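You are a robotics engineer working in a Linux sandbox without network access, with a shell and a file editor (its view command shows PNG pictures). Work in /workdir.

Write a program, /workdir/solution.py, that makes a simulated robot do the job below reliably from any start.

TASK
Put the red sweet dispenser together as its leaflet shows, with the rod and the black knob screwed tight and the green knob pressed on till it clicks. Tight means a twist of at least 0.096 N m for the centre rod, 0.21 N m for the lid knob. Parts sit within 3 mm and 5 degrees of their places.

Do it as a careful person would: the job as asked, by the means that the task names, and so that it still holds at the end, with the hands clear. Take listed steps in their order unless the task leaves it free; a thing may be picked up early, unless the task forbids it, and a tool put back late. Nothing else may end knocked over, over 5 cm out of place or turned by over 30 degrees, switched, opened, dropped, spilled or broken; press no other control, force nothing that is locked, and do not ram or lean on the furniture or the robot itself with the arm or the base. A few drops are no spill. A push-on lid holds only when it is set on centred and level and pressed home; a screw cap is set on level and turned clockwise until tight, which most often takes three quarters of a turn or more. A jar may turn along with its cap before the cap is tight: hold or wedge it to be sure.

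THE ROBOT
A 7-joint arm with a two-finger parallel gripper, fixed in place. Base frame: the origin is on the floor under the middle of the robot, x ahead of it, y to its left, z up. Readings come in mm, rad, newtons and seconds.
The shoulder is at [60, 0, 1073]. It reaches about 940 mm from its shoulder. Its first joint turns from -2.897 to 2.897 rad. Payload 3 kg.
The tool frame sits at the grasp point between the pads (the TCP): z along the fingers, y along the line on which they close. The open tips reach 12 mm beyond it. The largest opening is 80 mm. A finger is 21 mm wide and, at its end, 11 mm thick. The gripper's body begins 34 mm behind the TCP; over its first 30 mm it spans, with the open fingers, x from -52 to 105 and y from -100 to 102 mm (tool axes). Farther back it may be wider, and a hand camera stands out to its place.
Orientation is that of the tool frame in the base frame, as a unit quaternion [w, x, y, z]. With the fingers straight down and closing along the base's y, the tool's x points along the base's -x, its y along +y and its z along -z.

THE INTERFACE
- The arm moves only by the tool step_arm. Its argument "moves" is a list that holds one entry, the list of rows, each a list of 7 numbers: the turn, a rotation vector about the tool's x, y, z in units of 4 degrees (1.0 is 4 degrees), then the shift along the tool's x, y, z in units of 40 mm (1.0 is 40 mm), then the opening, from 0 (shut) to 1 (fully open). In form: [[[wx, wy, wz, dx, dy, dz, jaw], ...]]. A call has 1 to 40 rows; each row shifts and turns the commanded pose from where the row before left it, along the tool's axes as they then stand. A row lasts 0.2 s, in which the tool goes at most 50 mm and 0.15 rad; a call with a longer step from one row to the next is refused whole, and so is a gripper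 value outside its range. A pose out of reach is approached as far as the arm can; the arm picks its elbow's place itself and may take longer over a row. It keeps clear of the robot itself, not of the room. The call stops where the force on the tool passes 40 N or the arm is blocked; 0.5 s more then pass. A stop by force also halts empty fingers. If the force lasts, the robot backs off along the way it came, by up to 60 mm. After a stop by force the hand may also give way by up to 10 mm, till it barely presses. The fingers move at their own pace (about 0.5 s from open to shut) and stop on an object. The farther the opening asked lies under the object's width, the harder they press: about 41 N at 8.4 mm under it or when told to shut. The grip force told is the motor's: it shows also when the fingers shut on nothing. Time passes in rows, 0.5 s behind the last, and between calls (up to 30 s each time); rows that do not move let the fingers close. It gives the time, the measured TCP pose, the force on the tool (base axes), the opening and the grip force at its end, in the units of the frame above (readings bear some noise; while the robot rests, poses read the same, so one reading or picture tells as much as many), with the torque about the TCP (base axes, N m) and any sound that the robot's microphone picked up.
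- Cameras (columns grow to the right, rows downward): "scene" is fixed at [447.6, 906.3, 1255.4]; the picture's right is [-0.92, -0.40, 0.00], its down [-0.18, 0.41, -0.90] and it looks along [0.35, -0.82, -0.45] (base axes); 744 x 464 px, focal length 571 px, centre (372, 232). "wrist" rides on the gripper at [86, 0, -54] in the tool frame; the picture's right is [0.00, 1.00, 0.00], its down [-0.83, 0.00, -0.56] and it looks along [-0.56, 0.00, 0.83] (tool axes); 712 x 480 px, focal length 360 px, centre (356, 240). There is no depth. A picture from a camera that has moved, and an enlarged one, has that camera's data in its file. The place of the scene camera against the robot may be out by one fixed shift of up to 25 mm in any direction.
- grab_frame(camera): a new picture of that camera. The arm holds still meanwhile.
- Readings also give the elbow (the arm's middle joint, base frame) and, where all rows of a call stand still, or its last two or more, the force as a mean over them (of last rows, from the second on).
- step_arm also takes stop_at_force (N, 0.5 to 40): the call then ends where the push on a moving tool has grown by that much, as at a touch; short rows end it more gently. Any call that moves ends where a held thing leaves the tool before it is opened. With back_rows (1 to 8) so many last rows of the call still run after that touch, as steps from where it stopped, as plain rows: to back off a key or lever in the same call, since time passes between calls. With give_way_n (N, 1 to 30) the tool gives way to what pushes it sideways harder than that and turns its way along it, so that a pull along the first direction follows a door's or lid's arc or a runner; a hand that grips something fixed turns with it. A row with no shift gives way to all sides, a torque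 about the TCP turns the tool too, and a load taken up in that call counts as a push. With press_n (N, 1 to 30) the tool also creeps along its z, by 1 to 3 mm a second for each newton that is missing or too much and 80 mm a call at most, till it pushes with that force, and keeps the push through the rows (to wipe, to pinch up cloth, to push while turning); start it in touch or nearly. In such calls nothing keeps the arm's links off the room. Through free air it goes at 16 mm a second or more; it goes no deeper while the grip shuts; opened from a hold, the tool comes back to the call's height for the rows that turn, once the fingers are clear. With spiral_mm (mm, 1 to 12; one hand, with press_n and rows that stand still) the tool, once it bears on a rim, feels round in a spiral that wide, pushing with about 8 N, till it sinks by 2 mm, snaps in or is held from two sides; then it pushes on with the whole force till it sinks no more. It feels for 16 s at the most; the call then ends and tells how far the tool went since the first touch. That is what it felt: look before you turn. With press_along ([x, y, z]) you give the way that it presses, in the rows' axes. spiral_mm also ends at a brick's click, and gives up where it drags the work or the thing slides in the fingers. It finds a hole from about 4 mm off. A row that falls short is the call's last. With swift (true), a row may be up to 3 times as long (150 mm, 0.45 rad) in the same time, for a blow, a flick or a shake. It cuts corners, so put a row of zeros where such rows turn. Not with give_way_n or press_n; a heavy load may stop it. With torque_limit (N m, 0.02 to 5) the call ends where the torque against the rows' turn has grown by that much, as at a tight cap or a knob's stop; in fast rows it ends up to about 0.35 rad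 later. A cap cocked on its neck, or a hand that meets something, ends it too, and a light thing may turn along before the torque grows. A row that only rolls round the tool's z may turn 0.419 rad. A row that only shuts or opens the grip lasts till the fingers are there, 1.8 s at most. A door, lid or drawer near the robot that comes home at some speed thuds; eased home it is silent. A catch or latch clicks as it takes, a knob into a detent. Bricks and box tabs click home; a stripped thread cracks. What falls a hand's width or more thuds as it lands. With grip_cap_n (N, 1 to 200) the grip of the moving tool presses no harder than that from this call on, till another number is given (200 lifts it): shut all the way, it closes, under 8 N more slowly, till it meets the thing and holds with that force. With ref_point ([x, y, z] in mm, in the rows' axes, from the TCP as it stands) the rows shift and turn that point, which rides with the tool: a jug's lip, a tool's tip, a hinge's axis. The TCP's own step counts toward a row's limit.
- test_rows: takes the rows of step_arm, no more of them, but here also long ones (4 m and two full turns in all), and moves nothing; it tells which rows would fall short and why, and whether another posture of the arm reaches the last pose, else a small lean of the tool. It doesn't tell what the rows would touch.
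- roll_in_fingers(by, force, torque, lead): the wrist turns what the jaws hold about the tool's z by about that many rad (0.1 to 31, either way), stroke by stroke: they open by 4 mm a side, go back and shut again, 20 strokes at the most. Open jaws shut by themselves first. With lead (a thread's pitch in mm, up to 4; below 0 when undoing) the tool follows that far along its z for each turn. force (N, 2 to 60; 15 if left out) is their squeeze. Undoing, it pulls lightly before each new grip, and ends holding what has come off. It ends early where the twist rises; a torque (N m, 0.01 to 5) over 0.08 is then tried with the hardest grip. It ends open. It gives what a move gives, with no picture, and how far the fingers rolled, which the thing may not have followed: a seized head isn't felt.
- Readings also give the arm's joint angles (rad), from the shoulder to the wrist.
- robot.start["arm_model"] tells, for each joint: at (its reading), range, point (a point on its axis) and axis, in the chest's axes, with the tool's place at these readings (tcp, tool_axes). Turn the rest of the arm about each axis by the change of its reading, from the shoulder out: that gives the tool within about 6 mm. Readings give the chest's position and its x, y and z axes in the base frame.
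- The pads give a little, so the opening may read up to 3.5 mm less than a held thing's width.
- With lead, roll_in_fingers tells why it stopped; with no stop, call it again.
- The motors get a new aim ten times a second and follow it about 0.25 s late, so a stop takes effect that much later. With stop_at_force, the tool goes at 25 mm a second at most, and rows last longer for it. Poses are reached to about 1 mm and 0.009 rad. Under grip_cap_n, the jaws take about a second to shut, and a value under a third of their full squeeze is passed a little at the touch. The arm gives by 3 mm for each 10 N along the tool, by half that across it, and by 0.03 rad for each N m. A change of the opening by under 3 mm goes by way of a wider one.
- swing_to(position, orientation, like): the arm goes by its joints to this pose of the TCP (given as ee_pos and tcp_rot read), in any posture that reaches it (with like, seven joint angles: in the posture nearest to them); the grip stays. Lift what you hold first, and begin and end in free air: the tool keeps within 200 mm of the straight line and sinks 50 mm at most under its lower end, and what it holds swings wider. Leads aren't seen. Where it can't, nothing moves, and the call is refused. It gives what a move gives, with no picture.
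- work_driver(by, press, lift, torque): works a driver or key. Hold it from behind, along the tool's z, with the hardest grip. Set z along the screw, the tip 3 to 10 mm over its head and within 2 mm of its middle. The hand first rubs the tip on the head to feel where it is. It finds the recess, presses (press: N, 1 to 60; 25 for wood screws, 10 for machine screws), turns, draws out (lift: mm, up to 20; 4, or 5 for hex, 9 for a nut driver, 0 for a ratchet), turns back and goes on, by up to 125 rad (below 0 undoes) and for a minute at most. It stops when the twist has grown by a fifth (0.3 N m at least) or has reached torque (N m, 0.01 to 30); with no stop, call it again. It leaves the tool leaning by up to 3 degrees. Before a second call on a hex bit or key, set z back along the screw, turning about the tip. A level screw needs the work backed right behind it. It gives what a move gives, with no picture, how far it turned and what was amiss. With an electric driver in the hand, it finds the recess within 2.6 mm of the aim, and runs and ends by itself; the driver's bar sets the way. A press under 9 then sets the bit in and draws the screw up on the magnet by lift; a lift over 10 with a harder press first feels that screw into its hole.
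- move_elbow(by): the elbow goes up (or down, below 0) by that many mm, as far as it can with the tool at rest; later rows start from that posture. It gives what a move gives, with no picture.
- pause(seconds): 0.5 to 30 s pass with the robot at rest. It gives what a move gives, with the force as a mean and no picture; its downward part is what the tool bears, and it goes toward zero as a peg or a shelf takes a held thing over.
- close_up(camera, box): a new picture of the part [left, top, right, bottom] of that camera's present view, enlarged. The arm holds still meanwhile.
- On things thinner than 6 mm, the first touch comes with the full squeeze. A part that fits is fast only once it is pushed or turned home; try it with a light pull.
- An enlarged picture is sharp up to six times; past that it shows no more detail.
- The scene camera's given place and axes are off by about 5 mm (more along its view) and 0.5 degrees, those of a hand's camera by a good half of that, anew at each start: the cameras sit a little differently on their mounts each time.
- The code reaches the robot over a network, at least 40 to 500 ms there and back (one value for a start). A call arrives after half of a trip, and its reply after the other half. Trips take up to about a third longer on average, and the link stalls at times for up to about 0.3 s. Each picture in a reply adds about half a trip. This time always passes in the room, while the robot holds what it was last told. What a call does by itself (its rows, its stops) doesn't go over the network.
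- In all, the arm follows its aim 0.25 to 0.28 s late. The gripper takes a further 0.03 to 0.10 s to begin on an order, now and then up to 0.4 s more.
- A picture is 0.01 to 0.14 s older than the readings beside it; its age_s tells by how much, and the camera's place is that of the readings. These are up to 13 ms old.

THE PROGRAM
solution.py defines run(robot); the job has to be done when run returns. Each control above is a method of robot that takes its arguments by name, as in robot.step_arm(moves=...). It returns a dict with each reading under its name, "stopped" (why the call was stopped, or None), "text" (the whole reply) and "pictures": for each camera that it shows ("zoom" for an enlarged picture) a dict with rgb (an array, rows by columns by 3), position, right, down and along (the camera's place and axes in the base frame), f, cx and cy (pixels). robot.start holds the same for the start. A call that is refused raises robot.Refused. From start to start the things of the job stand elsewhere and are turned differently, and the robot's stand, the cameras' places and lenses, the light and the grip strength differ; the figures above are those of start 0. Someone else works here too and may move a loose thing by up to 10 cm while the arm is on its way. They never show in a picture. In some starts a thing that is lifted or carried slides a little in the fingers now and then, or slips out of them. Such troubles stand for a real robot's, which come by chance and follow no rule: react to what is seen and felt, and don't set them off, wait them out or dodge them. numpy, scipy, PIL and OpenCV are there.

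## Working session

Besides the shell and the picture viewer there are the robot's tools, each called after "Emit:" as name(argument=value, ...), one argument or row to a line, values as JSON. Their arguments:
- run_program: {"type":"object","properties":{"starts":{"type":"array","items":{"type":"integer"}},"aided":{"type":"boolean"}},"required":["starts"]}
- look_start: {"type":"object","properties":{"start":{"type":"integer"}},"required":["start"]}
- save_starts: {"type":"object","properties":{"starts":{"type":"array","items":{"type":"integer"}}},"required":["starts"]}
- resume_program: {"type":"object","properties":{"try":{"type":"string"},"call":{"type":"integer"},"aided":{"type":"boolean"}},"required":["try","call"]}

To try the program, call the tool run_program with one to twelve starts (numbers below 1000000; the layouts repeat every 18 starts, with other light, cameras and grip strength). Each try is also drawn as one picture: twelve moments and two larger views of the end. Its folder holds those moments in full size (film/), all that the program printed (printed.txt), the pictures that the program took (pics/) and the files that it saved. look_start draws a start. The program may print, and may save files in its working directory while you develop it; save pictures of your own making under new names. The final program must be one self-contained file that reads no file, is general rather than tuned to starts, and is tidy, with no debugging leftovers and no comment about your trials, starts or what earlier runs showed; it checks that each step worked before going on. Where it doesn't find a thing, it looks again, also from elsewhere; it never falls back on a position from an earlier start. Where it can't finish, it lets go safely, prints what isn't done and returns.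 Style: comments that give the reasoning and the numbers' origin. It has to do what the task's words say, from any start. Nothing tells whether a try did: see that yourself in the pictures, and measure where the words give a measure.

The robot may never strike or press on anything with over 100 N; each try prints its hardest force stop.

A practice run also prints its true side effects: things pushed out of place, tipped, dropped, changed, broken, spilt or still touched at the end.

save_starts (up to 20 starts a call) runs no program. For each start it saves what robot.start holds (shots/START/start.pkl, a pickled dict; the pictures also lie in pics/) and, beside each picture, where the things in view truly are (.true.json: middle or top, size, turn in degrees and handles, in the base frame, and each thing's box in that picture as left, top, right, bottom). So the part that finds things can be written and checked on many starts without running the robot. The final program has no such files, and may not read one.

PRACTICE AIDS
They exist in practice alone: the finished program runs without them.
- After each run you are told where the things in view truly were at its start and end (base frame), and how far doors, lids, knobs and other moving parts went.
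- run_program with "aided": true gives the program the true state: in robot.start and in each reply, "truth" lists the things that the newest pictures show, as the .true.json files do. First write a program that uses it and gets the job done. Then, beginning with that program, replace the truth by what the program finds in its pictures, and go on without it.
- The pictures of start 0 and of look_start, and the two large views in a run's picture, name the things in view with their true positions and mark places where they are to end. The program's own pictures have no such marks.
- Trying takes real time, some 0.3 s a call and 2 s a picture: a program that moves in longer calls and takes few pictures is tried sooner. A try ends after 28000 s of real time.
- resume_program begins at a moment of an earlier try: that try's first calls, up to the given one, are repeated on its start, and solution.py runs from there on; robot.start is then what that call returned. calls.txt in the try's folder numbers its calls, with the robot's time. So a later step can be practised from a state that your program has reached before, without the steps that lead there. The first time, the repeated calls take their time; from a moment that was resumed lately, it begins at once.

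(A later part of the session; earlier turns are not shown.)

```bash
cd /workdir && cat src/e_scene.py
```

```text
# ---------------------------------------------------------------- knowing where things are

TABLE_HEIGHT = 740.0    # a usual table; only the first guess, the pictures give the true height
BOARD_TOP = 12.0
LEVEL, FREE = np.array([3, 3, 0, 0, 0, 4]), np.array([4, 4, 4, 6, 6, 4])    # spreads for fit


class Part:
    """A part of the dispenser.

    width: the thickness of what the fingers grip; floor: the height on the part
    that their tips stay above; wall: the radius of the wall, if that is gripped.
    seat: its foot's place on the dispenser; entry: the height at which its foot
    first meets the dispenser. torque: what it is screwed to. sure: the lowest
    match that counts as seeing it.
    """

    def __init__(self, name, shape, width, floor, seat, entry, wall=0.0, torque=0.0, sure=0.6):
        self.name, self.shape, self.width, self.floor, self.wall = name, shape, width, floor, wall
        self.seat, self.entry, self.torque, self.sure = shift(*seat), entry, torque, sure


ROD_TOP = 231.5
PARTS = [
    Part("gear", GEAR, 24, 5, (0, 0, 65.7), STUD_TOP),
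    Part("wheel", WHEEL, 36, 14, (0, 0, 70.7), STUD_TOP),
    Part("guard", GUARD, 48, 3, (0, 0, 87.5), STUD_TOP),
    Part("rod", ROD, 18, 84, (0, 0, 104), STUD_TOP, torque=0.14, sure=0.45),
    Part("drum", DRUM, 3, 93, (0, 0, 94.5), 103.4, wall=52.5, sure=0.45),
    Part("lid", LID, 39, 10, (0, 0, 200), ROD_TOP),
    Part("black knob", BLACK_KNOB, 30, 1, (0, 0, 224), ROD_TOP, torque=0.28),
    Part("green knob", GREEN_KNOB, 34, 4, (*PIN, 60), 71.5),
    Part("cup", CUP, 54, 15, (TRAY_RING[0] - 1.5, 0, 6), 12.4),
]


def spins(step, span=360):
    return [turn(z=a * DEG) for a in np.arange(-span / 2, span / 2 + (span < 360), step)]


def upright(shape, height=0.0):
    """The attitudes in which a thing can stand: only the guard and the board aren't round."""
    turns = spins(20) if shape is GUARD else spins(6, 180) if shape is BOARD else [np.eye(4)]
    return [shift(z=height) @ t for t in turns]


def spread(shape, sizes):
    return sizes * np.r_[np.ones(5), shape in (GUARD, BOARD)]


class Scene:
    """What is known of the table and the things on it, and the ways of looking at them."""

    def __init__(self, arm):
        self.arm = arm
        self.places = {}        # shape: pose, for all that isn't in the hand or in the dispenser
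        self.fitted = []        # the parts that are in their places
        self.load = None        # (shape, pose in the tool frame) of what the hand holds

    @property
    def site(self):
        return self.places[BASE]

    @property
    def assembly(self):
        return [BASE] + [part.shape for part in self.fitted]

    def things(self, *but):
        known = list(self.places.items()) + [(p.shape, self.site @ p.seat) for p in self.fitted]
        return [thing for thing in known if thing[0] not in but]

    def hiders(self, *but):
        held = [(self.load[0], self.arm.pose @ self.load[1])] if self.load else []
        return self.things(TABLE, SHELVING, *but) + [h for h in held if h[0] not in but]

    def go(self, goal):
        """Moves through free air; half as fast with a load."""
        points = hand_points(max(self.arm.width, 80 * self.arm.jaw))
        if self.load:
            hull = carry(self.load[1], self.load[0].hull)
            points = np.vstack([points, np.c_[hull, np.zeros(len(hull))]])
        poses = route(self.arm.aim, goal, points, self.things())
        if poses is None:
            raise Setback("there is no free way")
        if not self.arm.follow(poses if self.load else poses[::-2][::-1], 45, 0.14, rest=1):
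            raise Setback(self.arm.reply["stopped"] or "the arm fell short")

    # ---- where to look from

    def vantages(self, targets, distances):
        """Tool poses with 25 mm of air that have one of the targets just above the fingers."""
        poses = np.array([shift(*target) @ hand(bearing(target) + yaw * DEG, lean * DEG)
                          @ shift(*-carry(MOUNT, (0, -0.1 * distance, distance)))
                          for target in targets for distance in distances
                          for yaw in (-70, -35, 0, 35, 70) for lean in (-25, -12, 0, 15)])
        return poses[clearance(poses, hand_points(80), self.things()) > 25]

    def sees(self, tool, points, *but):
        x, y, depth = carry(inverse(tool @ MOUNT), points).T
        framed = (abs(x) < 0.9 * depth) & (y > -0.6 * depth) & (y < 0.25 * depth)
        return framed & unhidden(points, carry(tool, MOUNT[:3, 3]), self.things(TABLE, *but))

    def effort(self, poses):
        """The way to these poses in mm, with a turn of 1 rad taken as 100 mm."""
        here = polar(self.arm.aim)
        return np.array([length((polar(p) - here) * (600, 1, 1, 100, 100, 100)) for p in poses])

    def table_spots(self, step):
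        """Points on the free part of the table."""
        spots = self.places[TABLE][:3, 3] + grid(510, step)
        spots = spots[TABLE.distance(carry(inverse(self.places[TABLE]), spots)) < 1]
        for shape in (BASE, LEAFLET):
            if shape in self.places:
                spots = spots[shape.distance(carry(inverse(self.places[shape]), spots + 5 * UP)) > 8]
        return spots

    def survey(self):
        """Pictures that between them show nearly every spot of the table twice."""
        self.arm.grip(80)
        spots = self.table_spots(40) + 10 * UP
        targets = self.table_spots(170)
        poses = self.vantages(targets + np.random.uniform(-40, 40, targets.shape) * (1, 1, 0),
                              (300, 420))
        seen = np.array([self.sees(p, spots) & (length(spots - carry(p, MOUNT[:3, 3])) < 520)
                         for p in poses])
        wanted, views = np.where(seen.any(0), 3.0, 0), []
        while len(views) < 6 and (seen @ wanted).max() > 0.06 * len(spots):
            k = np.argmax(seen @ wanted * (1 - self.effort(poses) / 2500))
            self.go(poses[k])
            views.append(self.arm.look())
            wanted[seen[k]] = np.where(wanted[seen[k]] > 1, 1, 0)
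            seen[length(poses[:, :3, 3] - poses[k, :3, 3]) < 100] = False
        return views

    def look_at(self, shape, pose, others=(), distance=230):
        """Goes to where the thing shows best, from another side than in the other views."""
        middle = carry(pose, shape.middle)
        points = carry(pose, shape.hull[thinned(len(shape.hull), 40)])
        poses = self.vantages([middle], (distance + shape.radius / 2, 1.4 * distance))
        if not len(poses):
            raise Setback("there is no place to look from")
        rays = np.array([carry(p, MOUNT[:3, 3]) for p in poses]) - middle
        merit = (np.array([self.sees(p, points, shape).mean() for p in poses])
                 - self.effort(poses) / 2500 - length(rays) / 800)
        for view in others:
            merit += np.minimum(length(unit(rays) - unit(view.eye - middle)), 0.5)
        self.go(poses[merit.argmax()])

    # ---- the dispenser and the furniture

    def reddest(self, views):
        """Where a column of the dispenser's size would be red in all views."""
        column = Shape(colour="red", core=[arc(r, z) for r in (25, 50) for z in (15, 45, 75, 95)])
        spots = (*SHOULDER[:2], TABLE_HEIGHT) + grid(900, 12)
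        spots = spots[length((spots - SHOULDER)[:, :2]) < 900]
        return spots[np.prod([colour_share(column, np.eye(4), [view], spots, most=80)
                              for view in views], 0).argmax()]

    def find_dispenser(self):
        """Finds the dispenser from a high, drawn-in pose; returns the picture."""
        self.places = {TABLE: shift(600, 0, TABLE_HEIGHT + 140)}    # stands for all that is unknown
        scene = [View(self.arm.robot.start["pictures"]["scene"], np.zeros(6))]
        first = bearing(self.reddest(scene))
        for angle in [first, first, 0.0, 0.8, -0.8]:
            self.go(unpolar([angle, 400, TABLE_HEIGHT + 330, 0, 0, 0]))
            view = self.arm.look()
            poses = [shift(*self.reddest(scene + [view]))]
            score, site = best_match(BASE, [poses[0] @ s for s in spins(5)], [view], grid(42, 3), 2)
            if score > 0.55:
                self.places = {BASE: fit(BASE, site, [view], LEVEL, windows=(4, 3, 2, 2))}
                return view
            scene = []
        raise Setback("the dispenser isn't to be seen")

    def find_furniture(self, views):
        """The dispenser faces the table's front, and the leaflet stands somewhere behind it."""
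        steps = np.arange(-150, 151, 3)[:, None]
        table = best_match(TABLE_FRONT, [self.site @ s for s in spins(1, 40)], views,
                           steps * self.site[:3, 0], 4)[1]
        table = fit(TABLE_FRONT, table, views, np.array([6, 0, 0, 0, 0, 2]), windows=(6, 4, 3))
        table = best_match(TABLE_SIDES, [table], views, 2 * steps * table[:3, 1], 4)[1]
        table = fit(TABLE_SIDES, table, views, np.array([0, 6, 0, 0, 0, 0]), windows=(5, 4, 3))
        self.places[TABLE] = self.places[SHELVING] = table
        cards = [table @ shift(100) @ s @ turn(y=LEAFLET_LEAN) for s in spins(2, 40)]
        score, card = best_match(LEAFLET, cards, views, grid(200, 6), 4)
        if score > 0.6:
            self.places[LEAFLET] = fit(LEAFLET, card, views, FREE / 2, windows=(6, 4, 3))

    def measure_dispenser(self):
        """Close pictures from five sides give its pose and the camera's offset on the hand."""
        views = []
        for yaw, lean, back, height in [(0, -20, 30, 220), (85, 0, 0, 140), (0, 0, 0, 140),
                                        (-85, 0, 0, 140), (0, 25, 0, 160)]:
            goal = (shift(*self.site[:3, 3]) @ turn(z=bearing(self.site[:3, 3]))
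                    @ shift(-back, 0, height) @ hand(yaw * DEG, lean * DEG))
            if clearance([goal], hand_points(80), self.things())[0] > 10:
                self.go(goal)
                views.append(self.arm.look())
                if len(views) == 1:
                    self.places[BASE] = best_match(BASE, [self.site @ s for s in spins(2, 16)],
                                                   views, grid(15, 1.5), 1)[1]
        for _ in range(2):
            self.places[BASE] = calibrate(self.site, views)
        scores = [match(BASE, self.site, [view], slack=0.5)[0] for view in views]
        LOG("calibrated", show(self.site), self.arm.error[:3], self.arm.error[3:] / DEG, np.array(scores))
        SNAP(self, "calibrated", None, views, self.site)
        if len(views) < 4 or min(scores) < 0.6:
            raise Setback("the pictures of the dispenser don't agree")
        self.places[TABLE][2, 3] = self.site[2, 3]
        return views

    def track_dispenser(self, views):
        """The match and pose of the dispenser, which stands loose and may have been pushed."""
        def refined(site):
            hiders = [(p.shape, site @ p.seat) for p in self.fitted] + self.hiders(*self.assembly)
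            site = fit(BASE, site, views, np.array([2, 2, 0, 0, 0, 1]), hiders)
            return match(BASE, site, views, slack=0.5, hiders=hiders)[0], site

        best = first = refined(self.site)
        for reach, step, turns in [(8, 1, spins(4, 16)), (111, 3, spins(4, 64))]:
            if best[0] < 0.6:
                rough = best_match(BASE, [self.site @ s for s in turns], views, grid(reach, step),
                                   0.7 * step, self.hiders(*self.assembly), 200)[1]
                other = refined(refined(rough)[1])
                best = other if other[0] > best[0] + 0.1 else best
        LOG("  site %.2f %.2f" % (first[0], best[0]), show(inverse(self.site) @ best[1])[[0, 1, 5]])
        return best

    # ---- loose things

    def is_free(self, shape, pose):
        """Whether the thing could be there without reaching into another."""
        points = carry(pose, np.vstack([shape.hull, shape.middle]))
        return all(other.distance(carry(inverse(place), points)).min() > -5
                   for other, place in self.things(shape))

    def candidates(self, shape, views, near=None):
        """(match, pose) of the likeliest places where the thing stands, best first."""
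        spots = self.table_spots(8)
        if near is not None:
            spots = spots[length((spots - near[:3, 3])[:, :2]) < 125]
        rough = search(shape, upright(shape), views, spots) if shape is not ROD else []
        if shape not in (BOARD, DRUM) and BOARD in self.places:
            board = self.places[BOARD]
            on_board = spots[BOARD.distance(carry(inverse(board), spots)) < 1]
            rough = search(shape, upright(shape, BOARD_TOP), views, on_board)[:3] + rough
        found, hiders = [], self.hiders(shape)
        for pose in itertools.islice((p for p in rough if self.is_free(shape, p)), 7):
            turns = spins(5, 20) if shape in (GUARD, BOARD) else [np.eye(4)]
            pose = best_match(shape, [pose @ t for t in turns], views, grid(7.5, 1.5), 1.2, hiders)[1]
            pose = fit(shape, pose, views, spread(shape, LEVEL), hiders, (2.5, 2, 1.5))
            found.append((match(shape, pose, views, slack=1.2, hiders=hiders)[0], pose))
        return sorted(found, key=lambda f: -f[0])

    def note_all(self, views):
        """Notes every loose thing. Those with a colour come first: they can't be mistaken."""
        loose = [p.shape for p in PARTS if p not in self.fitted]
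        for shape in sorted([BOARD] + loose, key=lambda s: (s.colour is None, s is BLACK_KNOB)):
            found = self.candidates(shape, views)
            LOG("  noted", NAMES[shape], [(round(s, 2), show(inverse(self.site) @ p)[:3].round().tolist()) for s, p in found[:2]])
            if found and found[0][0] > 0.35:
                self.places[shape] = found[0][1]
            else:
                self.places.pop(shape, None)

    def rest_pose(self, shape, pose, views):
        """The match and pose of a free fit; a thing that stands level on something is held to that."""
        hiders = self.hiders(shape)
        pose = fit(shape, pose, views, spread(shape, FREE), hiders, (3, 2, 1.5, 1, 0.8, 0.6))
        LOG("  free", show(inverse(self.site) @ pose))
        for height in self.site[2, 3] + np.array([0, BOARD_TOP]):
            if tilt(pose) < 6 * DEG and abs(pose[2, 3] - height) < 3:
                pose = shift(*pose[:2, 3], height) @ turn(z=heading(pose))
                pose = fit(shape, pose, views, spread(shape, LEVEL), hiders)
        return match(shape, pose, views, slack=0.7, hiders=hiders)[0], pose

    def any_attitude(self, shape, pose, views):
        """The best match near pose with the thing's axis pointing any way."""
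        middle = carry(pose, shape.middle)
        axes = [turn(z=a) @ turn(y=slant) for slant in np.arange(0, 181, 15) * DEG
                for a in np.linspace(0, 2 * np.pi, max(1, int(24 * np.sin(slant))), endpoint=False)]
        shifts = np.vstack([grid(12, 3) + z * UP for z in range(-6, 16, 3)])
        poses = [shift(*middle) @ axis @ shift(*-shape.middle) for axis in axes]
        return self.rest_pose(shape, best_match(shape, poses, views, shifts, 2, most=60)[1], views)

    def inspect(self, part):
        """Measures the part from two sides; tells whether it was found near its last place."""
        shape, pose = part.shape, self.places[part.shape]
        self.arm.grip(80)
        self.look_at(shape, pose)
        views = [self.arm.look()]
        found = self.candidates(shape, views, pose)
        stayed = match(shape, pose, views, grid(4, 1), 1.2, self.hiders(shape)).max()
        if found and found[0][0] > stayed + 0.1:
            pose = self.places[shape] = found[0][1]
        self.look_at(shape, pose, views)
        views.append(self.arm.look(carry(pose, shape.middle), shape.radius + 25))
        pose = best_match(shape, [pose], views, grid(8, 1), 1.0, self.hiders(shape))[1]
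        score, pose = self.rest_pose(shape, pose, views)
        if score < part.sure + 0.15:
            score, pose = max((score, pose), self.any_attitude(shape, pose, views), key=lambda f: f[0])
        SNAP(self, "inspect", part, views, pose)
        LOG("inspect", part.name, round(stayed, 2), round(score, 2), show(inverse(self.site) @ pose))
        if score > part.sure:
            self.places[shape] = pose
        return score > part.sure

    def locate(self, part):
        for _ in range(3):
            for _ in range(2):
                if part.shape in self.places and self.inspect(part):
                    return self.places[part.shape]
            self.note_all(self.survey())
        raise Setback("it isn't to be seen")
```

```bash
cd /workdir && cat src/f_job.py; cat my/dev.py
```

```text
# ---------------------------------------------------------------- the job

PITCH = 1.25        # both threads are M8
FINGER_ROOM = 9.0   # between each open finger and the part on the way down
HOVER = 50.0        # above the grip: the fingertips are then clear of the tallest stud


class Job(Scene):
    """Picks the parts up one by one and puts them in their places."""

    def awkwardness(self, poses, opening, obstacles, rises):
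        """For tool poses and those above them: 0 with room all round, infinite where they don't fit."""
        poses = np.array(poses)
        points = hand_points(opening)
        body, fingers = points[:len(HAND)], points[len(HAND):]
        around = [o for o in obstacles if o[0] is not TABLE]
        cost = 0.1 * abs(posture(poses)[2])
        for rise in rises:
            live = np.flatnonzero(np.isfinite(cost))
            if not len(live):
                break
            raised = shift(z=rise) @ poses[live]
            rooms = np.array([clearance(raised, body, obstacles), clearance(raised, fingers, around)])
            cramped = (1 - rooms / [[20], [8]]).clip(0).sum(0) / len(rises)
            fits = (rooms.min(0) > 0.5) & (clearance(raised, fingers, [(TABLE, self.places[TABLE])]) > 0.5)
            cost[live] += np.where(fits, 2 * cramped, np.inf)
        return cost

    def best_seating(self, part, grip):
        """(cost, pose of the part) for the best turn of the part in its seat."""
        seats = [self.site @ part.seat @ s for s in ([np.eye(4)] if part.shape is GUARD else spins(10))]
        tools = np.array(seats) @ grip
        cost = self.awkwardness(tools, part.width + 8, self.things(part.shape),
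                                (0, part.entry - part.seat[2, 3] + 8, HOVER))
        if part.torque:
            # The first stroke of a screw is longest from the far end of the wrist's range.
            cost += 0.5 * (posture(tools)[2] - ROLL_LIMITS[0])
        return cost.min(), seats[cost.argmin()]

    def choose_grip(self, part, pose):
        """The tool's pose on the part that suits both where it is and where it goes.

        The hand leans about the line on which its fingers close, which a round grip allows.
        """
        best = (np.inf, None)
        for lean in sorted(np.arange(-45, 46, 5) * DEG, key=abs):
            height = part.floor + 1.5 + 11.5 * np.cos(lean) + 10.5 * abs(np.sin(lean))
            leaning = abs(lean) * (5 if part.torque else 1.5)
            for wall in {part.wall, -part.wall} if leaning < best[0] else ():
                grips = np.array(spins(10)) @ shift(0, wall, height) @ hand(0, lean)
                cost = leaning + self.awkwardness(pose @ grips, part.width + 2 * FINGER_ROOM,
                                                  self.things(part.shape), (0, 20, HOVER))
                for k in np.argsort(cost)[:len(cost) if part.shape is GUARD else 1]:
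                    if cost[k] < best[0]:
                        total = cost[k] + self.best_seating(part, grips[k])[0]
                        best = min(best, (total, grips[k]), key=lambda b: b[0])
        LOG("grip", best[0], best[1] is not None and polar(pose @ best[1]) / (DEG, 1, 1, DEG, DEG, DEG))
        if best[1] is None:
            raise Setback("no grip suits it")
        return best[1]

    def holds(self, part):
        """The pads give by up to 3.5 mm; shut on nothing they read 0."""
        return max(part.width - 4.5, 0.8) < self.arm.width < part.width + 3

    def pick_up(self, part):
        arm, shape = self.arm, part.shape
        pose = self.locate(part)
        grip = self.choose_grip(part, pose)
        self.go(shift(z=HOVER) @ pose @ grip)
        # A last look, in case it was moved while the arm was on its way.
        views = [arm.look(carry(pose, shape.middle), shape.radius + 15)]
        hiders = self.hiders(shape)
        seen = best_match(shape, [pose], views, grid(6, 0.5), 0.5, hiders)[1]
        seen = fit(shape, seen, views, spread(shape, LEVEL / 2), hiders, (1, 0.8, 0.6, 0.6))
        score = match(shape, seen, views, slack=0.6, hiders=hiders)[0]
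        SNAP(self, "last look", part, views, seen)
        LOG("last look", round(score, 2), show(inverse(pose) @ seen), TRUE(part, seen))
        if score < part.sure:
            raise Setback("it isn't where it was")
        pose = self.places[shape] = seen
        arm.grip(part.width + 2 * FINGER_ROOM)
        if not arm.follow([shift(z=25) @ pose @ grip, pose @ grip], 4, stop_at_force=5):
            raise Setback("the fingers met something")
        arm.grip(0)
        LOG("gripped", arm.width, arm.reply["grip_force"], arm.force, show(inverse(pose @ grip) @ arm.pose))
        if not self.holds(part):
            raise Setback("the fingers didn't shut on it")
        # The fingers centre what they grip.
        held = inverse(arm.pose) @ pose
        self.load = (shape, shift(y=-carry(held, grip[:3, 3])[1]) @ held)
        del self.places[shape]
        self.check_load(part)
        if not arm.follow([shift(z=30) @ arm.aim], 4, stop_at_force=10):
            raise Setback("it didn't come up freely")

    def check_load(self, part):
        """Looks whether the part has slid in the fingers; returns the picture."""
        arm, shape = self.arm, part.shape
        if not self.holds(part):
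            raise Setback("it slipped out of the fingers")
        view = arm.look(carry(arm.pose @ self.load[1], shape.middle), shape.radius + 60)
        pose = arm.pose @ self.load[1]
        SNAP(self, "load", part, [view], pose)
        near = fit(shape, pose, [view], spread(shape, FREE / 4), windows=(1.2, 1, 0.8, 0.6, 0.6))
        before = match(shape, near, [view], slack=0.5)[0]
        # Between two pads it can only shift along them and pivot.
        pivots = [arm.pose @ turn(y=a * DEG) @ self.load[1] for a in range(-30, 31, 2)]
        seen = best_match(shape, pivots, [view], grid(12, 1, arm.pose[:3, 0], arm.pose[:3, 2]), 0.6)[1]
        seen = fit(shape, seen, [view], spread(shape, FREE / 2), windows=(1.2, 1, 0.8, 0.6, 0.6))
        after = match(shape, seen, [view], slack=0.5)[0]
        LOG("  in hand %.2f %.2f -> %.2f" % (match(shape, pose, [view], slack=0.5)[0], before, after), *(show(inverse(arm.pose) @ p @ inverse(self.load[1])) for p in (near, seen)), TRUE(part, pose, arm.pose))
        if after > before + 0.15:
            self.load = (shape, inverse(arm.pose) @ seen)
        return view

    def foot(self):
        """The held part's foot, in the dispenser's frame."""
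        return carry(inverse(self.site) @ self.arm.pose, self.load[1][:3, 3])

    def bring(self, part):
        """Holds the part just over its seat, level and centred."""
        arm = self.arm
        for _ in range(4):
            held = self.load[1]
            cost, seat = self.best_seating(part, inverse(held))
            if not np.isfinite(cost):
                raise Setback("it can't be put in as it is held")
            site, over = self.site, shift(z=part.entry - part.seat[2, 3] + 7)
            self.go(over @ seat @ inverse(held))
            score, seen = self.track_dispenser([self.check_load(part)])
            if score > 0.6 and apart(site, seen) > 3:
                self.places[BASE] = seen
            if self.load[1] is held and apart(site, self.site) < 3:
                return
        raise Setback("it keeps sliding in the fingers")

    def press(self, force, rows=8, **options):
        """Pushes straight down, however the hand leans."""
        down = -self.arm.aim[2, :3]
        self.arm.follow([self.arm.aim], rest=rows, press_n=force, press_along=down.tolist(), **options)
        LOG("  press", force, options, self.foot(), self.arm.force, self.arm.reply["stopped"], EXTRA(self.arm.reply))

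    def lower(self, part, height):
        """Lowers the part to this height of its foot, or till it bears on something."""
        arm = self.arm
        # Only shifts: a turn, however small, would leave the hand up to half a degree off.
        centred = shift(*self.site[:3, :3] @ np.r_[(part.seat[:3, 3] - self.foot())[:2], -1])
        start = centred @ shift(*arm.pose[:3, 3] - arm.aim[:3, 3]) @ arm.aim
        arm.follow([start, shift(z=height - self.foot()[2]) @ start], 1.5, stop_at_force=5)
        LOG("  lowered", self.foot(), arm.force, bool(arm.reply["stopped"]))

    def insert(self, part):
        depth = part.seat[2, 3]
        self.lower(part, depth - 3 - 6 * (part.shape is LID))
        for options in ({}, {"spiral_mm": 3}, {"spiral_mm": 3}):
            if self.foot()[2] > depth + 1.5:
                self.press(8, 15, **options)
        if self.foot()[2] > depth + 1.5 + 5 * (part.shape is LID):
            raise Setback("it doesn't go down")

    def is_fast(self):
        """A light pull: 2 mm give 5 N or more on what is fast, and a part weighs under 2 N."""
        arm = self.arm
        start = arm.aim
        arm.follow([shift(z=4) @ start], 0.4, stop_at_force=4)
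        LOG("  pull", self.foot(), arm.force, arm.reply["stopped"])
        fast = bool(arm.reply["stopped"])
        arm.follow([start], 1)
        return fast

    def snap_on(self, part):
        self.lower(part, part.seat[2, 3] - 3)
        for force in (8, 14, 20, 26):
            self.press(force, 10)
        self.is_fast()

    def screw_on(self, part):
        arm = self.arm
        self.lower(part, part.entry - 4)
        self.press(4)
        axis = shift(*carry(arm.pose, self.load[1][:3, 3]))
        stroke = ROLL_LIMITS[1] - 0.35 - arm.reply["joint angles"][6]
        turned = [axis @ shift(z=-PITCH * a / 2 / np.pi) @ turn(z=-a) @ inverse(axis) @ arm.aim
                  for a in np.linspace(0, stroke, 36)[1:]]
        arm.follow(turned, turn_step=0.145, press_n=4, press_along=(-arm.aim[2, :3]).tolist())
        LOG("  stroke", stroke, self.foot(), arm.force, arm.reply["stopped"], arm.reply["moment"])
        self.is_fast()
        height = self.foot()[2] + part.floor + 13
        arm.grip(part.width + 12)
        self.load = None
        arm.follow([self.site @ shift(z=height) @ hand(heading(inverse(self.site) @ arm.aim @ DOWN))], 2)
        for _ in range(3):
            arm.take(arm.robot.roll_in_fingers(by=31, force=15, torque=part.torque, lead=PITCH))
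            arm.jaw = arm.width / 80
            LOG("  roll", show(inverse(self.site) @ arm.pose @ DOWN), arm.reply["stopped"], EXTRA(arm.reply))
            if arm.reply["stopped"]:
                break

    def let_go(self, part):
        """Opens just enough for the narrow well, and draws the hand straight up."""
        arm = self.arm
        if self.load:
            arm.grip(part.width + 8)
            self.load = None
        arm.follow([shift(z=HOVER) @ arm.aim], 5, stop_at_force=8)
        arm.grip(80)

    def check_seat(self, part):
        shape = part.shape
        self.places[shape] = seat = self.site @ part.seat
        views = [self.arm.look()]
        score, site = self.track_dispenser(views)
        if score > 0.5:
            self.places[BASE] = site
        SNAP(self, "seated", part, views, self.site @ part.seat)
        seat, hiders = self.site @ part.seat, self.hiders(shape)
        pose = fit(shape, seat, views, spread(shape, FREE / 2), hiders)
        LOG("seated", part.name, match(shape, seat, views, slack=0.7, hiders=hiders),
            match(shape, pose, views, slack=0.7, hiders=hiders), show(inverse(seat) @ pose), self.arm.reply["time"])
        del self.places[shape]
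        self.fitted.append(part)
        self.look_at(shape, seat, views)
        views.append(self.arm.look(carry(seat, shape.middle), 120))
        self.track_dispenser(views[1:])
        self.track_dispenser(views)
        SNAP(self, "seated2", part, views, seat)
        pose = fit(shape, seat, views, spread(shape, FREE), self.hiders(shape), (4, 3, 2, 1.5, 1, .8, .6))
        LOG("seated2", match(shape, pose, views, slack=0.7, hiders=self.hiders(shape)), show(inverse(self.site) @ pose), TRUE(part, seat))

    def put_in(self, part):
        self.pick_up(part)
        self.bring(part)
        if part.torque:
            self.screw_on(part)
        elif part.shape is GREEN_KNOB:
            self.snap_on(part)
        else:
            self.insert(part)
        self.let_go(part)
        self.check_seat(part)

    def work(self):
        self.arm.grip(80)
        first = self.find_dispenser()
        self.find_furniture([first])
        self.measure_dispenser()
        views = [first] + self.survey()
        self.find_furniture(views)
        LOG("furniture", show(inverse(self.site) @ self.places[TABLE]), LEAFLET in self.places and show(inverse(self.site) @ self.places[LEAFLET]))
        self.note_all(views)
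        for part in PARTS:
            for attempt in range(3):
                try:
                    self.put_in(part)
                    break
                except Setback as trouble:
                    LOG("SETBACK", part.name, trouble, self.arm.width)
                    if self.load and self.holds(part):
                        return
                    if self.load:
                        self.places[part.shape] = shift(*self.arm.pose[:2, 3], self.site[2, 3])
                    self.load = None
                    self.arm.grip(self.arm.width + 10)
                    self.arm.follow([shift(z=40) @ self.arm.aim], 5, stop_at_force=8)
            else:
                return


def run(robot):
    Job(Arm(robot)).work()
import glob,sys,os,json
for _f in sorted(glob.glob('/workdir/src/*.py')): exec(compile(open(_f).read(),_f,'exec'))
np.set_printoptions(precision=2,suppress=True,linewidth=170)
def load(p):
    p=p[:-4] if p.endswith('.png') else p
    d=json.load(open(p+'.json')); d={k:(np.array(v) if isinstance(v,list) else v) for k,v in d.items()}
    d['rgb']=cv2.imread(p+'.png')[:,:,::-1].copy(); return d
def overlay(view,things,k=1,hiders=(),mask=True):
    im=cv2.resize(view.image[:,:,::-1],None,fx=k,fy=k,interpolation=cv2.INTER_CUBIC).clip(0,255)
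    im=(255*(im/255)**.65).astype(np.uint8)
    if mask:
        cs,_=cv2.findContours(cv2.resize(view.free,None,fx=k,fy=k,interpolation=cv2.INTER_NEAREST),cv2.RETR_LIST,cv2.CHAIN_APPROX_NONE); cv2.drawContours(im,cs,-1,(255,0,255),1)
    for sh,T in things:
        p,n=visible_edges(sh,T,view,hiders,200)
        for q in view.project(carry(T,p)):
            if abs(q).max()<3000: cv2.circle(im,(int(((q[0]+.5)*k-.5)*16),int(((q[1]+.5)*k-.5)*16)),13,(255,255,0),-1,cv2.LINE_AA,4)
    return im
def montage(ims,cols,out='/workdir/my/t1.png',w=620):
    ims=[cv2.resize(i,(w,int(w*480/712)),interpolation=cv2.INTER_AREA) for i in ims]
    while len(ims)%cols: ims.append(ims[0]*0)
    cv2.imwrite(out,np.vstack([np.hstack(ims[i:i+cols]) for i in range(0,len(ims),cols)]))
def show(T): return np.r_[T[:3,3],rotvec(T)/DEG]
def resid(shape_edges,base_shape,T,views,w=0.8,hiders=()):
    """per-curve radial / vertical correction"""
    for e in shape_edges:
        sh=Shape(edges=[e],tubes=base_shape.tubes,boxes=base_shape.boxes,opaque=base_shape.opaque); A=[];b=[];W=[];N=0
        for v in views:
            p,t=sh.edges(carry(inverse(T),v.eye),9999)
            if not len(p): continue
            s=v.shows(carry(T,p))
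            for o,oT in hiders: s&=~o.hides(carry(inverse(oT)@T,p),carry(inverse(oT),v.eye))
            p,t=p[s],t[s]
            if len(p)<3: continue
            n=v.normals(carry(T,p),t@T[:3,:3].T); at=v.project(carry(T,p)); sc=v.scale(T[:3,3])
            m,wt=nearest_edges(v,at,n,max(1.5,w*sc)); out=np.cross(t,UP)
            A.append(np.array([((v.project(carry(T,p+d))-at)*n).sum(1) for d in (out,UP,np.array([1,0,0]),np.array([0,1,0]))]).T/sc); b.append(m/sc); W.append(wt); N+=len(p)
        if not A: continue
        A,b,W=np.vstack(A),np.concatenate(b),np.concatenate(W); x=np.zeros(4)
        for i in range(10):
            ww=W/(1+((b-A@x)/.2)**2)**2; x=np.linalg.solve((A.T*ww)@A+.3*np.eye(4),(A.T*ww)@b)
        print('  curve',e[0][0],'dr,dz,dx,dy',x,'mad %.2f'%np.median(abs(b-A@x)),'w %.2f'%W.mean(),N)
_B={0:(694,81,-90),2:(363,477,-45),9:(544,81,-90),14:(644,31,-90)}
_P={0:(838,-143,-83),1:(699,-182,-77),2:(620,339,-46),3:(437,-602,-134),4:(742,157,-48),5:(551,454,-53),6:(605,397,-42),7:(634,397,-44),8:(552,294,-45),9:(633,-155,-90),10:(633,351,-54),11:(610,377,-20),12:(591,423,-41),13:(620,357,-55),14:(738,-230,-85),15:(503,419,-59),16:(537,500,-45),17:(317,-466,-125)}
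def truth(i):
    t={}
    for f in glob.glob(f'/workdir/shots/{i}/pics/*.true.json'):
        for x in json.load(open(f))['things']: t[x['name']]=x
    b=_B.get(i) or (*t['dispenser base']['centre'][:2],t['dispenser base']['yaw'])
    out={'site':shift(b[0],b[1],740)@turn(z=(b[2]+90)*DEG)@shift(39.5,23.5),'peg board':shift(*_P[i][:2],740)@turn(z=_P[i][2]*DEG)}
    for n,x in t.items():
        if n not in('dispenser base','peg board'):
            T=shift(*x['centre'][:2],x['foot_top_z'][0])@turn(z=(x['yaw']+90)*DEG)
            out[n]=T@shift(12) if n=='guard plate' else T
    return out
def stage1(i,err):
    d='/workdir/runs/%s_start%d/'%('010' if i<9 else '011',i)
    F=sorted(glob.glob(d+'pics/*_wrist.png'))[1:]
    return [View(load(f),err,80) for f in F]
def resid2(curves,solid,items,w=0.8,dof=(1,1,0,0)):
    """items: (pose, view, hiders); per-curve correction over all of them"""
    for e in curves:
        sh=Shape(edges=[e],tubes=solid.tubes,boxes=solid.boxes,opaque=solid.opaque); A=[];b=[];W=[]
        for T,v,hiders in items:
            p,t=sh.edges(carry(inverse(T),v.eye),9999)
            if not len(p): continue
            s=v.shows(carry(T,p))
            for o,oT in hiders: s&=~o.hides(carry(inverse(oT)@T,p),carry(inverse(oT),v.eye))
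            p,t=p[s],t[s]
            if len(p)<3: continue
            n=v.normals(carry(T,p),t@T[:3,:3].T); at=v.project(carry(T,p)); sc=v.scale(T[:3,3])
            m,wt=nearest_edges(v,at,n,max(1.5,w*sc)); out=np.cross(t,UP)
            A.append(np.array([((v.project(carry(T,p+d))-at)*n).sum(1) for d in (out,UP,np.array([1,0,0]),np.array([0,1,0]))]).T/sc*dof); b.append(m/sc); W.append(wt)
        if not A: continue
        A,b,W=np.vstack(A),np.concatenate(b),np.concatenate(W); x=np.zeros(4)
        for i in range(10):
            ww=W/(1+((b-A@x)/.25)**2)**2; x=np.linalg.solve((A.T*ww)@A+.3*np.eye(4),(A.T*ww)@b)
        print('  curve',e[0][0],'dr,dz,dx,dy',x,'mad %.2f'%np.median(abs(b-A@x)),'w %.2f'%W.mean(),len(W))
LOG=print
NAMES = {p.shape: p.name for p in PARTS} | {BOARD: "board"}
TNAMES={'drive gear':GEAR,'portion wheel':WHEEL,'guard plate':GUARD,'dispenser drum':DRUM,'dispenser lid':LID,'catch cup':CUP,'centre rod':ROD,'lid knob':BLACK_KNOB,'turning knob':GREEN_KNOB,'peg board':BOARD}
np.set_printoptions(legacy='1.25')
import pickle
SNAP=lambda *a:None; TRUE=lambda *a:''
SHAPES={v:k for k,v in NAMES.items()}|{'base':BASE,'table':TABLE,'leaflet':LEAFLET,'shelving':SHELVING}
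PART={p.name:p for p in PARTS}
def snaps(d,tag=None,part=None):
    out=[]; f=open(d+'/snaps.pkl','rb'); J=None
    while True:
        try: s=pickle.load(f)
        except Exception: break
        s['dir']=d
        if (tag is None or s['tag']==tag) and (part is None or s['part']==part): out.append(s)
    return out
_J={}
def views_of(s):
    d=s['dir']
    if d not in _J: _J[d]=[(f[:-5],json.load(open(f))) for f in sorted(glob.glob(d+'/pics/*.json')) if 'true' not in f and 'scene' not in f]
    out=[]
    for pos,f,cx,op in s['views']:
        n=min(_J[d],key=lambda j:length(np.array(j[1]['position'])-pos)+abs(j[1]['f']-f)+abs(j[1]['cx']-cx))[0]
        v=View(load(n),s['error'].copy() if not out else out[0].error,op); v.name=n; out.append(v)
    return out
def job_of(s):
    class A: pass
    a=A(); a.pose=a.aim=s['tool']; a.error=s['error']; J=Job(a)
    J.places={SHAPES[k]:v for k,v in s['places'].items()}; J.fitted=[PART[n] for n in s['fitted']]
    J.load=None if s['load'] is None else (PART[s['part']].shape,s['load']); return J
```

```bash
cd /workdir; cat my/refine.py; ls runs; ls runs/013_start1
```

```text
exec(open('/workdir/my/dev.py').read())
# usage: refine.py part runs...   curves: ('a',r,z[,span]) or ('w',r0,z0,r1,z1)
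CUR={'gear':[('a',11.9,19.9),('a',5.95,20),('a',11.85,5),('a',37.7,5),('w',11.9,5,11.9,20)],
'wheel':[('a',18,26),('a',12.5,26),('a',45,14),('a',45,0),('w',18,14,18,26),('a',40.5,14)],
'guard':[('a',24,15),('a',18.6,15),('a',48,3,(60,300)),('w',24,3,24,15)],
'rod':[('a',9,100),('a',9,0),('a',3,127),('w',9,0,9,100),('w',3.9,100.5,3.9,126)],
'drum':[('a',r,z) for r in (51,54) for z in (0,3,107,110)],
'lid':[('a',19.6,24),('a',4.4,24),('a',58.7,10),('a',59,0),('w',19.6,10,19.6,24)],
'black knob':[('a',14.7,19.5),('a',14.7,1),('w',14.7,1,14.7,19.5)],
'green knob':[('a',16.7,23.5),('a',16.7,1.5),('w',16.7,1.5,16.7,23.5)],
'cup':[('a',27.3,34),('a',25.6,34),('a',25,0),('w',25,0,27.3,34)]}
name=sys.argv[1]; sh=PART[name].shape; cur=[list(c) for c in CUR[name]]
inst=[]
for d in sys.argv[2:]:
    S=snaps(d,part=name)
    for a,b,c in zip(S,S[1:],S[2:]+[None]):
        if a['tag']=='inspect' and b['tag']=='last look' and tilt(a['pose'])<.1 and apart(a['pose'],b['pose'])<6:
            z0=a['places']['base'][2,3]; z=z0+12*(a['pose'][2,3]-z0>6); T=shift(*b['pose'][:2,3],z)@turn(z=heading(b['pose']))
            V=views_of(a)+views_of(b); H=job_of(a).hiders(sh)
            inst.append([T,V,H,views_of(c)[0] if c and c['tag']=='load' else None])
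def mk(cs):
    t=[(i,o-.4,b+.3,tp-.3) for i,o,b,tp in sh.opaque]
    if 'knob' in name: t=[(0,cur[0][1],cur[1][2],cur[0][2])]
    if name=='drum': t=sh.opaque
    return Shape(edges=[arc(c[1],c[2],span=c[3] if len(c)>3 else (0,360)) for c in cs if c[0]=='a'],walls=[tuple(c[1:]) for c in cs if c[0]=='w'],tubes=t)
for it,w in enumerate((1.5,1,.8,.6,.6,.5,.5,.5)):
    rows=[]; n=len(cur); N=2*n+3*len(inst)
    for j,(T,V,H,G) in enumerate(inst):
        for v in V+([G] if G else []):
            for k,c in enumerate(cur):
                p,nn=visible_edges(mk([c]),T,v,H if v is not G else (),100)
                if len(p)<3: continue
                s=v.shows(carry(T,p)); p,nn=p[s],nn[s]
                if len(p)<3: continue
                at=v.project(carry(T,p)); sc=v.scale(T[:3,3]); m,wt=nearest_edges(v,at,nn,max(1.5,w*sc))
                def sl(d): return ((v.project(carry(T,p)+.01*d)-at)*nn).sum(1)*100
                A=np.zeros((len(p),N)); A[:,2*k]=sl(unit(p*(1,1,0))@T[:3,:3].T); A[:,2*k+1]=sl(UP)*(c[0]=='a')
                A[:,2*n+3*j]=sl(np.eye(3)[0]); A[:,2*n+3*j+1]=sl(np.eye(3)[1])
                if v is G: A[:,2*n+3*j+2]=sl(v.tool[:3,1]); m=m-inst[j][4]*A[:,2*n+3*j+2]*0 if len(inst[j])>4 else m
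                q=max(sc,2.5); rows.append((A/q,m/q,wt,np.full(len(p),k)))
    A,b,W,K=(np.concatenate([r[i] for r in rows]) for i in range(4)); x=np.zeros(N)
    for _ in range(8):
        ww=W/(1+((b-A@x)/(.35*w))**2)**2; x=np.linalg.solve((A.T*ww)@A+1*np.eye(N),(A.T*ww)@b)
    for k,c in enumerate(cur):
        c[1]+=x[2*k]
        if c[0]=='a': c[2]+=x[2*k+1]
        else: c[3]+=x[2*k]
    for j,I in enumerate(inst): I[0]=shift(*x[2*n+3*j:2*n+3*j+2])@I[0]
print(name,len(inst))
for k,c in enumerate(cur): print('  ',c[0],np.array([v for v in c[1:] if np.isscalar(v)]),'mad %.2f'%np.median(abs(b-A@x)[K==k]),'w %.2f'%W[K==k].mean(),(K==k).sum())
002_start0
003_start1
004_start1
005_start1
006_start1
007_start1
008_start1
009_start1
010_start0
010_start1
010_start2
010_start3
010_start4
010_start5
010_start6
010_start7
010_start8
011_start10
011_start11
011_start12
011_start13
011_start14
011_start15
011_start16
011_start17
011_start9
012_start1
013_start1
013_start14
013_start15
013_start2
013_start3
013_start4
013_start8
013_start9
014_start8
015_start8
015_start9
016_start8
calls.txt
film
film.png
log.txt
pics
printed.txt
snaps.pkl
solution.py
```

View /workdir/start0/pics/000_scene.png

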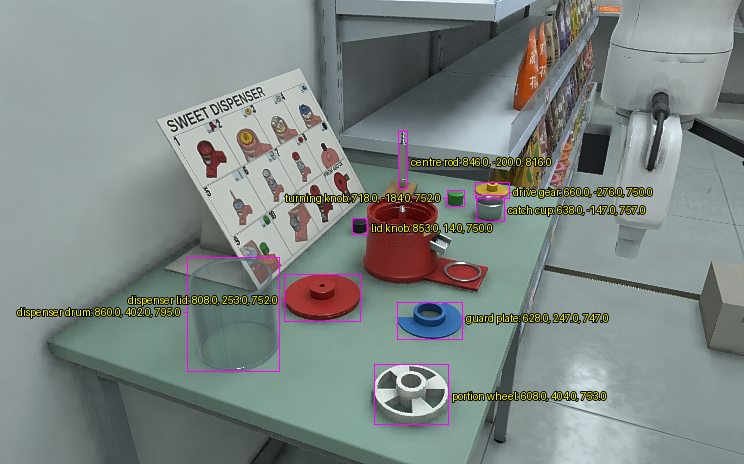

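```bash
cd /workdir && cut -c1-260 runs/013_start8/log.txt | tail -n 110; cat runs/013_start8/printed.txt | tail -n 20
```

```text
calibrated [373.36 451.95 740.27 0. 0. 45.13] [0.51 1.79 0.64] [-0.08 0.39 0.01] [0.87 0.81 0.85 0.81 0.9 ]
furniture [ 86.26 -18.09 0. 0. 0. -0.05] [165.04 -31.77 4.86 -0.46 30.11 1.84]
 noted board [(0.86, [15.0, -237.0, 0.0]), (0.75, [16.0, -231.0, 0.0])]
 noted gear [(0.83, [-109.0, -187.0, 0.0]), (0.82, [-107.0, -186.0, 0.0])]
 noted wheel [(0.91, [-45.0, 321.0, 0.0]), (0.91, [-45.0, 321.0, 0.0])]
 noted guard [(0.93, [-102.0, 148.0, 0.0]), (0.92, [-102.0, 148.0, 0.0])]
 noted lid [(0.94, [61.0, 156.0, 0.0]), (0.94, [61.0, 156.0, 0.0])]
 noted green knob [(0.94, [149.0, -313.0, 0.0]), (0.94, [149.0, -313.0, 0.0])]
 noted black knob [(0.91, [110.0, -238.0, 0.0]), (0.91, [110.0, -238.0, 0.0])]
 noted rod [(0.78, [15.0, -296.0, 12.0]), (0.78, [15.0, -296.0, 12.0])]
 noted drum [(0.81, [144.0, 303.0, 0.0]), (0.8, [144.0, 304.0, 0.0])]
 noted cup [(0.88, [-125.0, -288.0, 0.0]), (0.64, [-242.0, 37.0, 0.0])]
 free [-109.16 -186.94 -0.67 0.03 0.31 -45.13]
inspect gear 0.92 0.85 [-109.42 -186.91 0. 0. 0. -45.13]
grip 0.6499946967801074 [ 33.34 441.27 758.27 46.66 -0. 0. ]
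last look 0.85 [ 0.26 -0.65 0. 0. 0. 0. ] ('true', array([ 0.1, 0.1, -0.3]), [76.0, 76.0, 20.0])
gripped 23.0 28.2 [-0.07 -0.14 0.19] [-0.13 -0.6 -0.22 0.31 -0.19 -0.02]
 in hand 0.79 0.79 -> 0.80 [-0.25 -0.01 0.3 0.21 0.09 -0. ] [ 0.07 -0.01 0.34 -0.32 -0.16 0. ] ('true', array([-0.2, -0.6, 0.2]), [76.0, 76.0, 20.0])
 in hand 0.75 0.76 -> 0.76 [-0.16 -0.04 0.24 -0.11 0.3 -0. ] [-0.62 0. 0.43 -0.05 1.71 0. ] ('true', array([-0.3, -0.3, 0. ]), [76.0, 76.0, 20.0])
 site 0.79 0.79 [-0.06 -0.18 0.1 ]
 lowered [ -0.09 -0.17 101.24] [0.1 0.5 0.1] True
 press 8 {} [-0.01 -0.21 66.14] [ 0. -0.55 1.94] None []
 site 0.72 0.72 [ 0.19 -0.26 0.07]
seated gear [0.76] [0.76] [ 0.69 0.34 -0.81 -0.05 0.09 0. ] 123.0
SETBACK gear the arm fell short 79.8
SETBACK gear the arm fell short 79.8
SETBACK gear the arm fell short 79.8
```

```bash
cd /workdir && cat shots/0/pics/000_scene.true.json | head -c 4000
```

```text
{"time_s": 0.0, "things": [{"name": "drive gear", "centre": [660.0, -276.0, 750.0], "size": [76.0, 76.0, 20.0], "yaw": -153.0, "tilt": 0, "foot_top_z": [740.0, 760.0], "box": [475, 182, 509, 198]}, {"name": "portion wheel", "centre": [608.0, 404.0, 753.0], "size": [90.0, 90.0, 26.0], "yaw": -157.0, "tilt": 0, "foot_top_z": [740.0, 766.0], "box": [374, 364, 448, 424]}, {"name": "guard plate", "centre": [628.0, 247.0, 747.0], "size": [95.0, 72.0, 15.0], "yaw": -129.0, "tilt": 0, "foot_top_z": [740.0, 755.0], "box": [397, 302, 462, 339]}, {"name": "dispenser drum", "centre": [860.0, 402.0, 795.0], "size": [108.0, 108.0, 110.0], "yaw": -66.0, "tilt": 0, "foot_top_z": [740.0, 850.0], "box": [187, 257, 279, 371]}, {"name": "dispenser lid", "centre": [808.0, 253.0, 752.0], "size": [118.0, 118.0, 24.0], "yaw": -90.0, "tilt": 0, "foot_top_z": [740.0, 764.0], "box": [284, 274, 360, 321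]}, {"name": "catch cup", "centre": [638.0, -147.0, 757.0], "size": [55.0, 54.0, 34.0], "yaw": -160.0, "tilt": 0, "foot_top_z": [740.0, 774.0], "box": [476, 195, 504, 221]}, {"name": "centre rod", "centre": [846.0, -200.0, 816.0], "size": [18.0, 18.0, 128.0], "yaw": -83.0, "tilt": 0, "foot_top_z": [752.0, 879.0], "box": [398, 131, 407, 188]}, {"name": "lid knob", "centre": [853.0, 14.0, 750.0], "size": [30.0, 30.0, 20.0], "yaw": -159.0, "tilt": 0, "foot_top_z": [740.0, 760.0], "box": [352, 218, 367, 234]}, {"name": "turning knob", "centre": [718.0, -184.0, 752.0], "size": [34.0, 34.0, 24.0], "yaw": -17.0, "tilt": 0, "foot_top_z": [740.0, 764.0], "box": [447, 190, 464, 206]}]}
```

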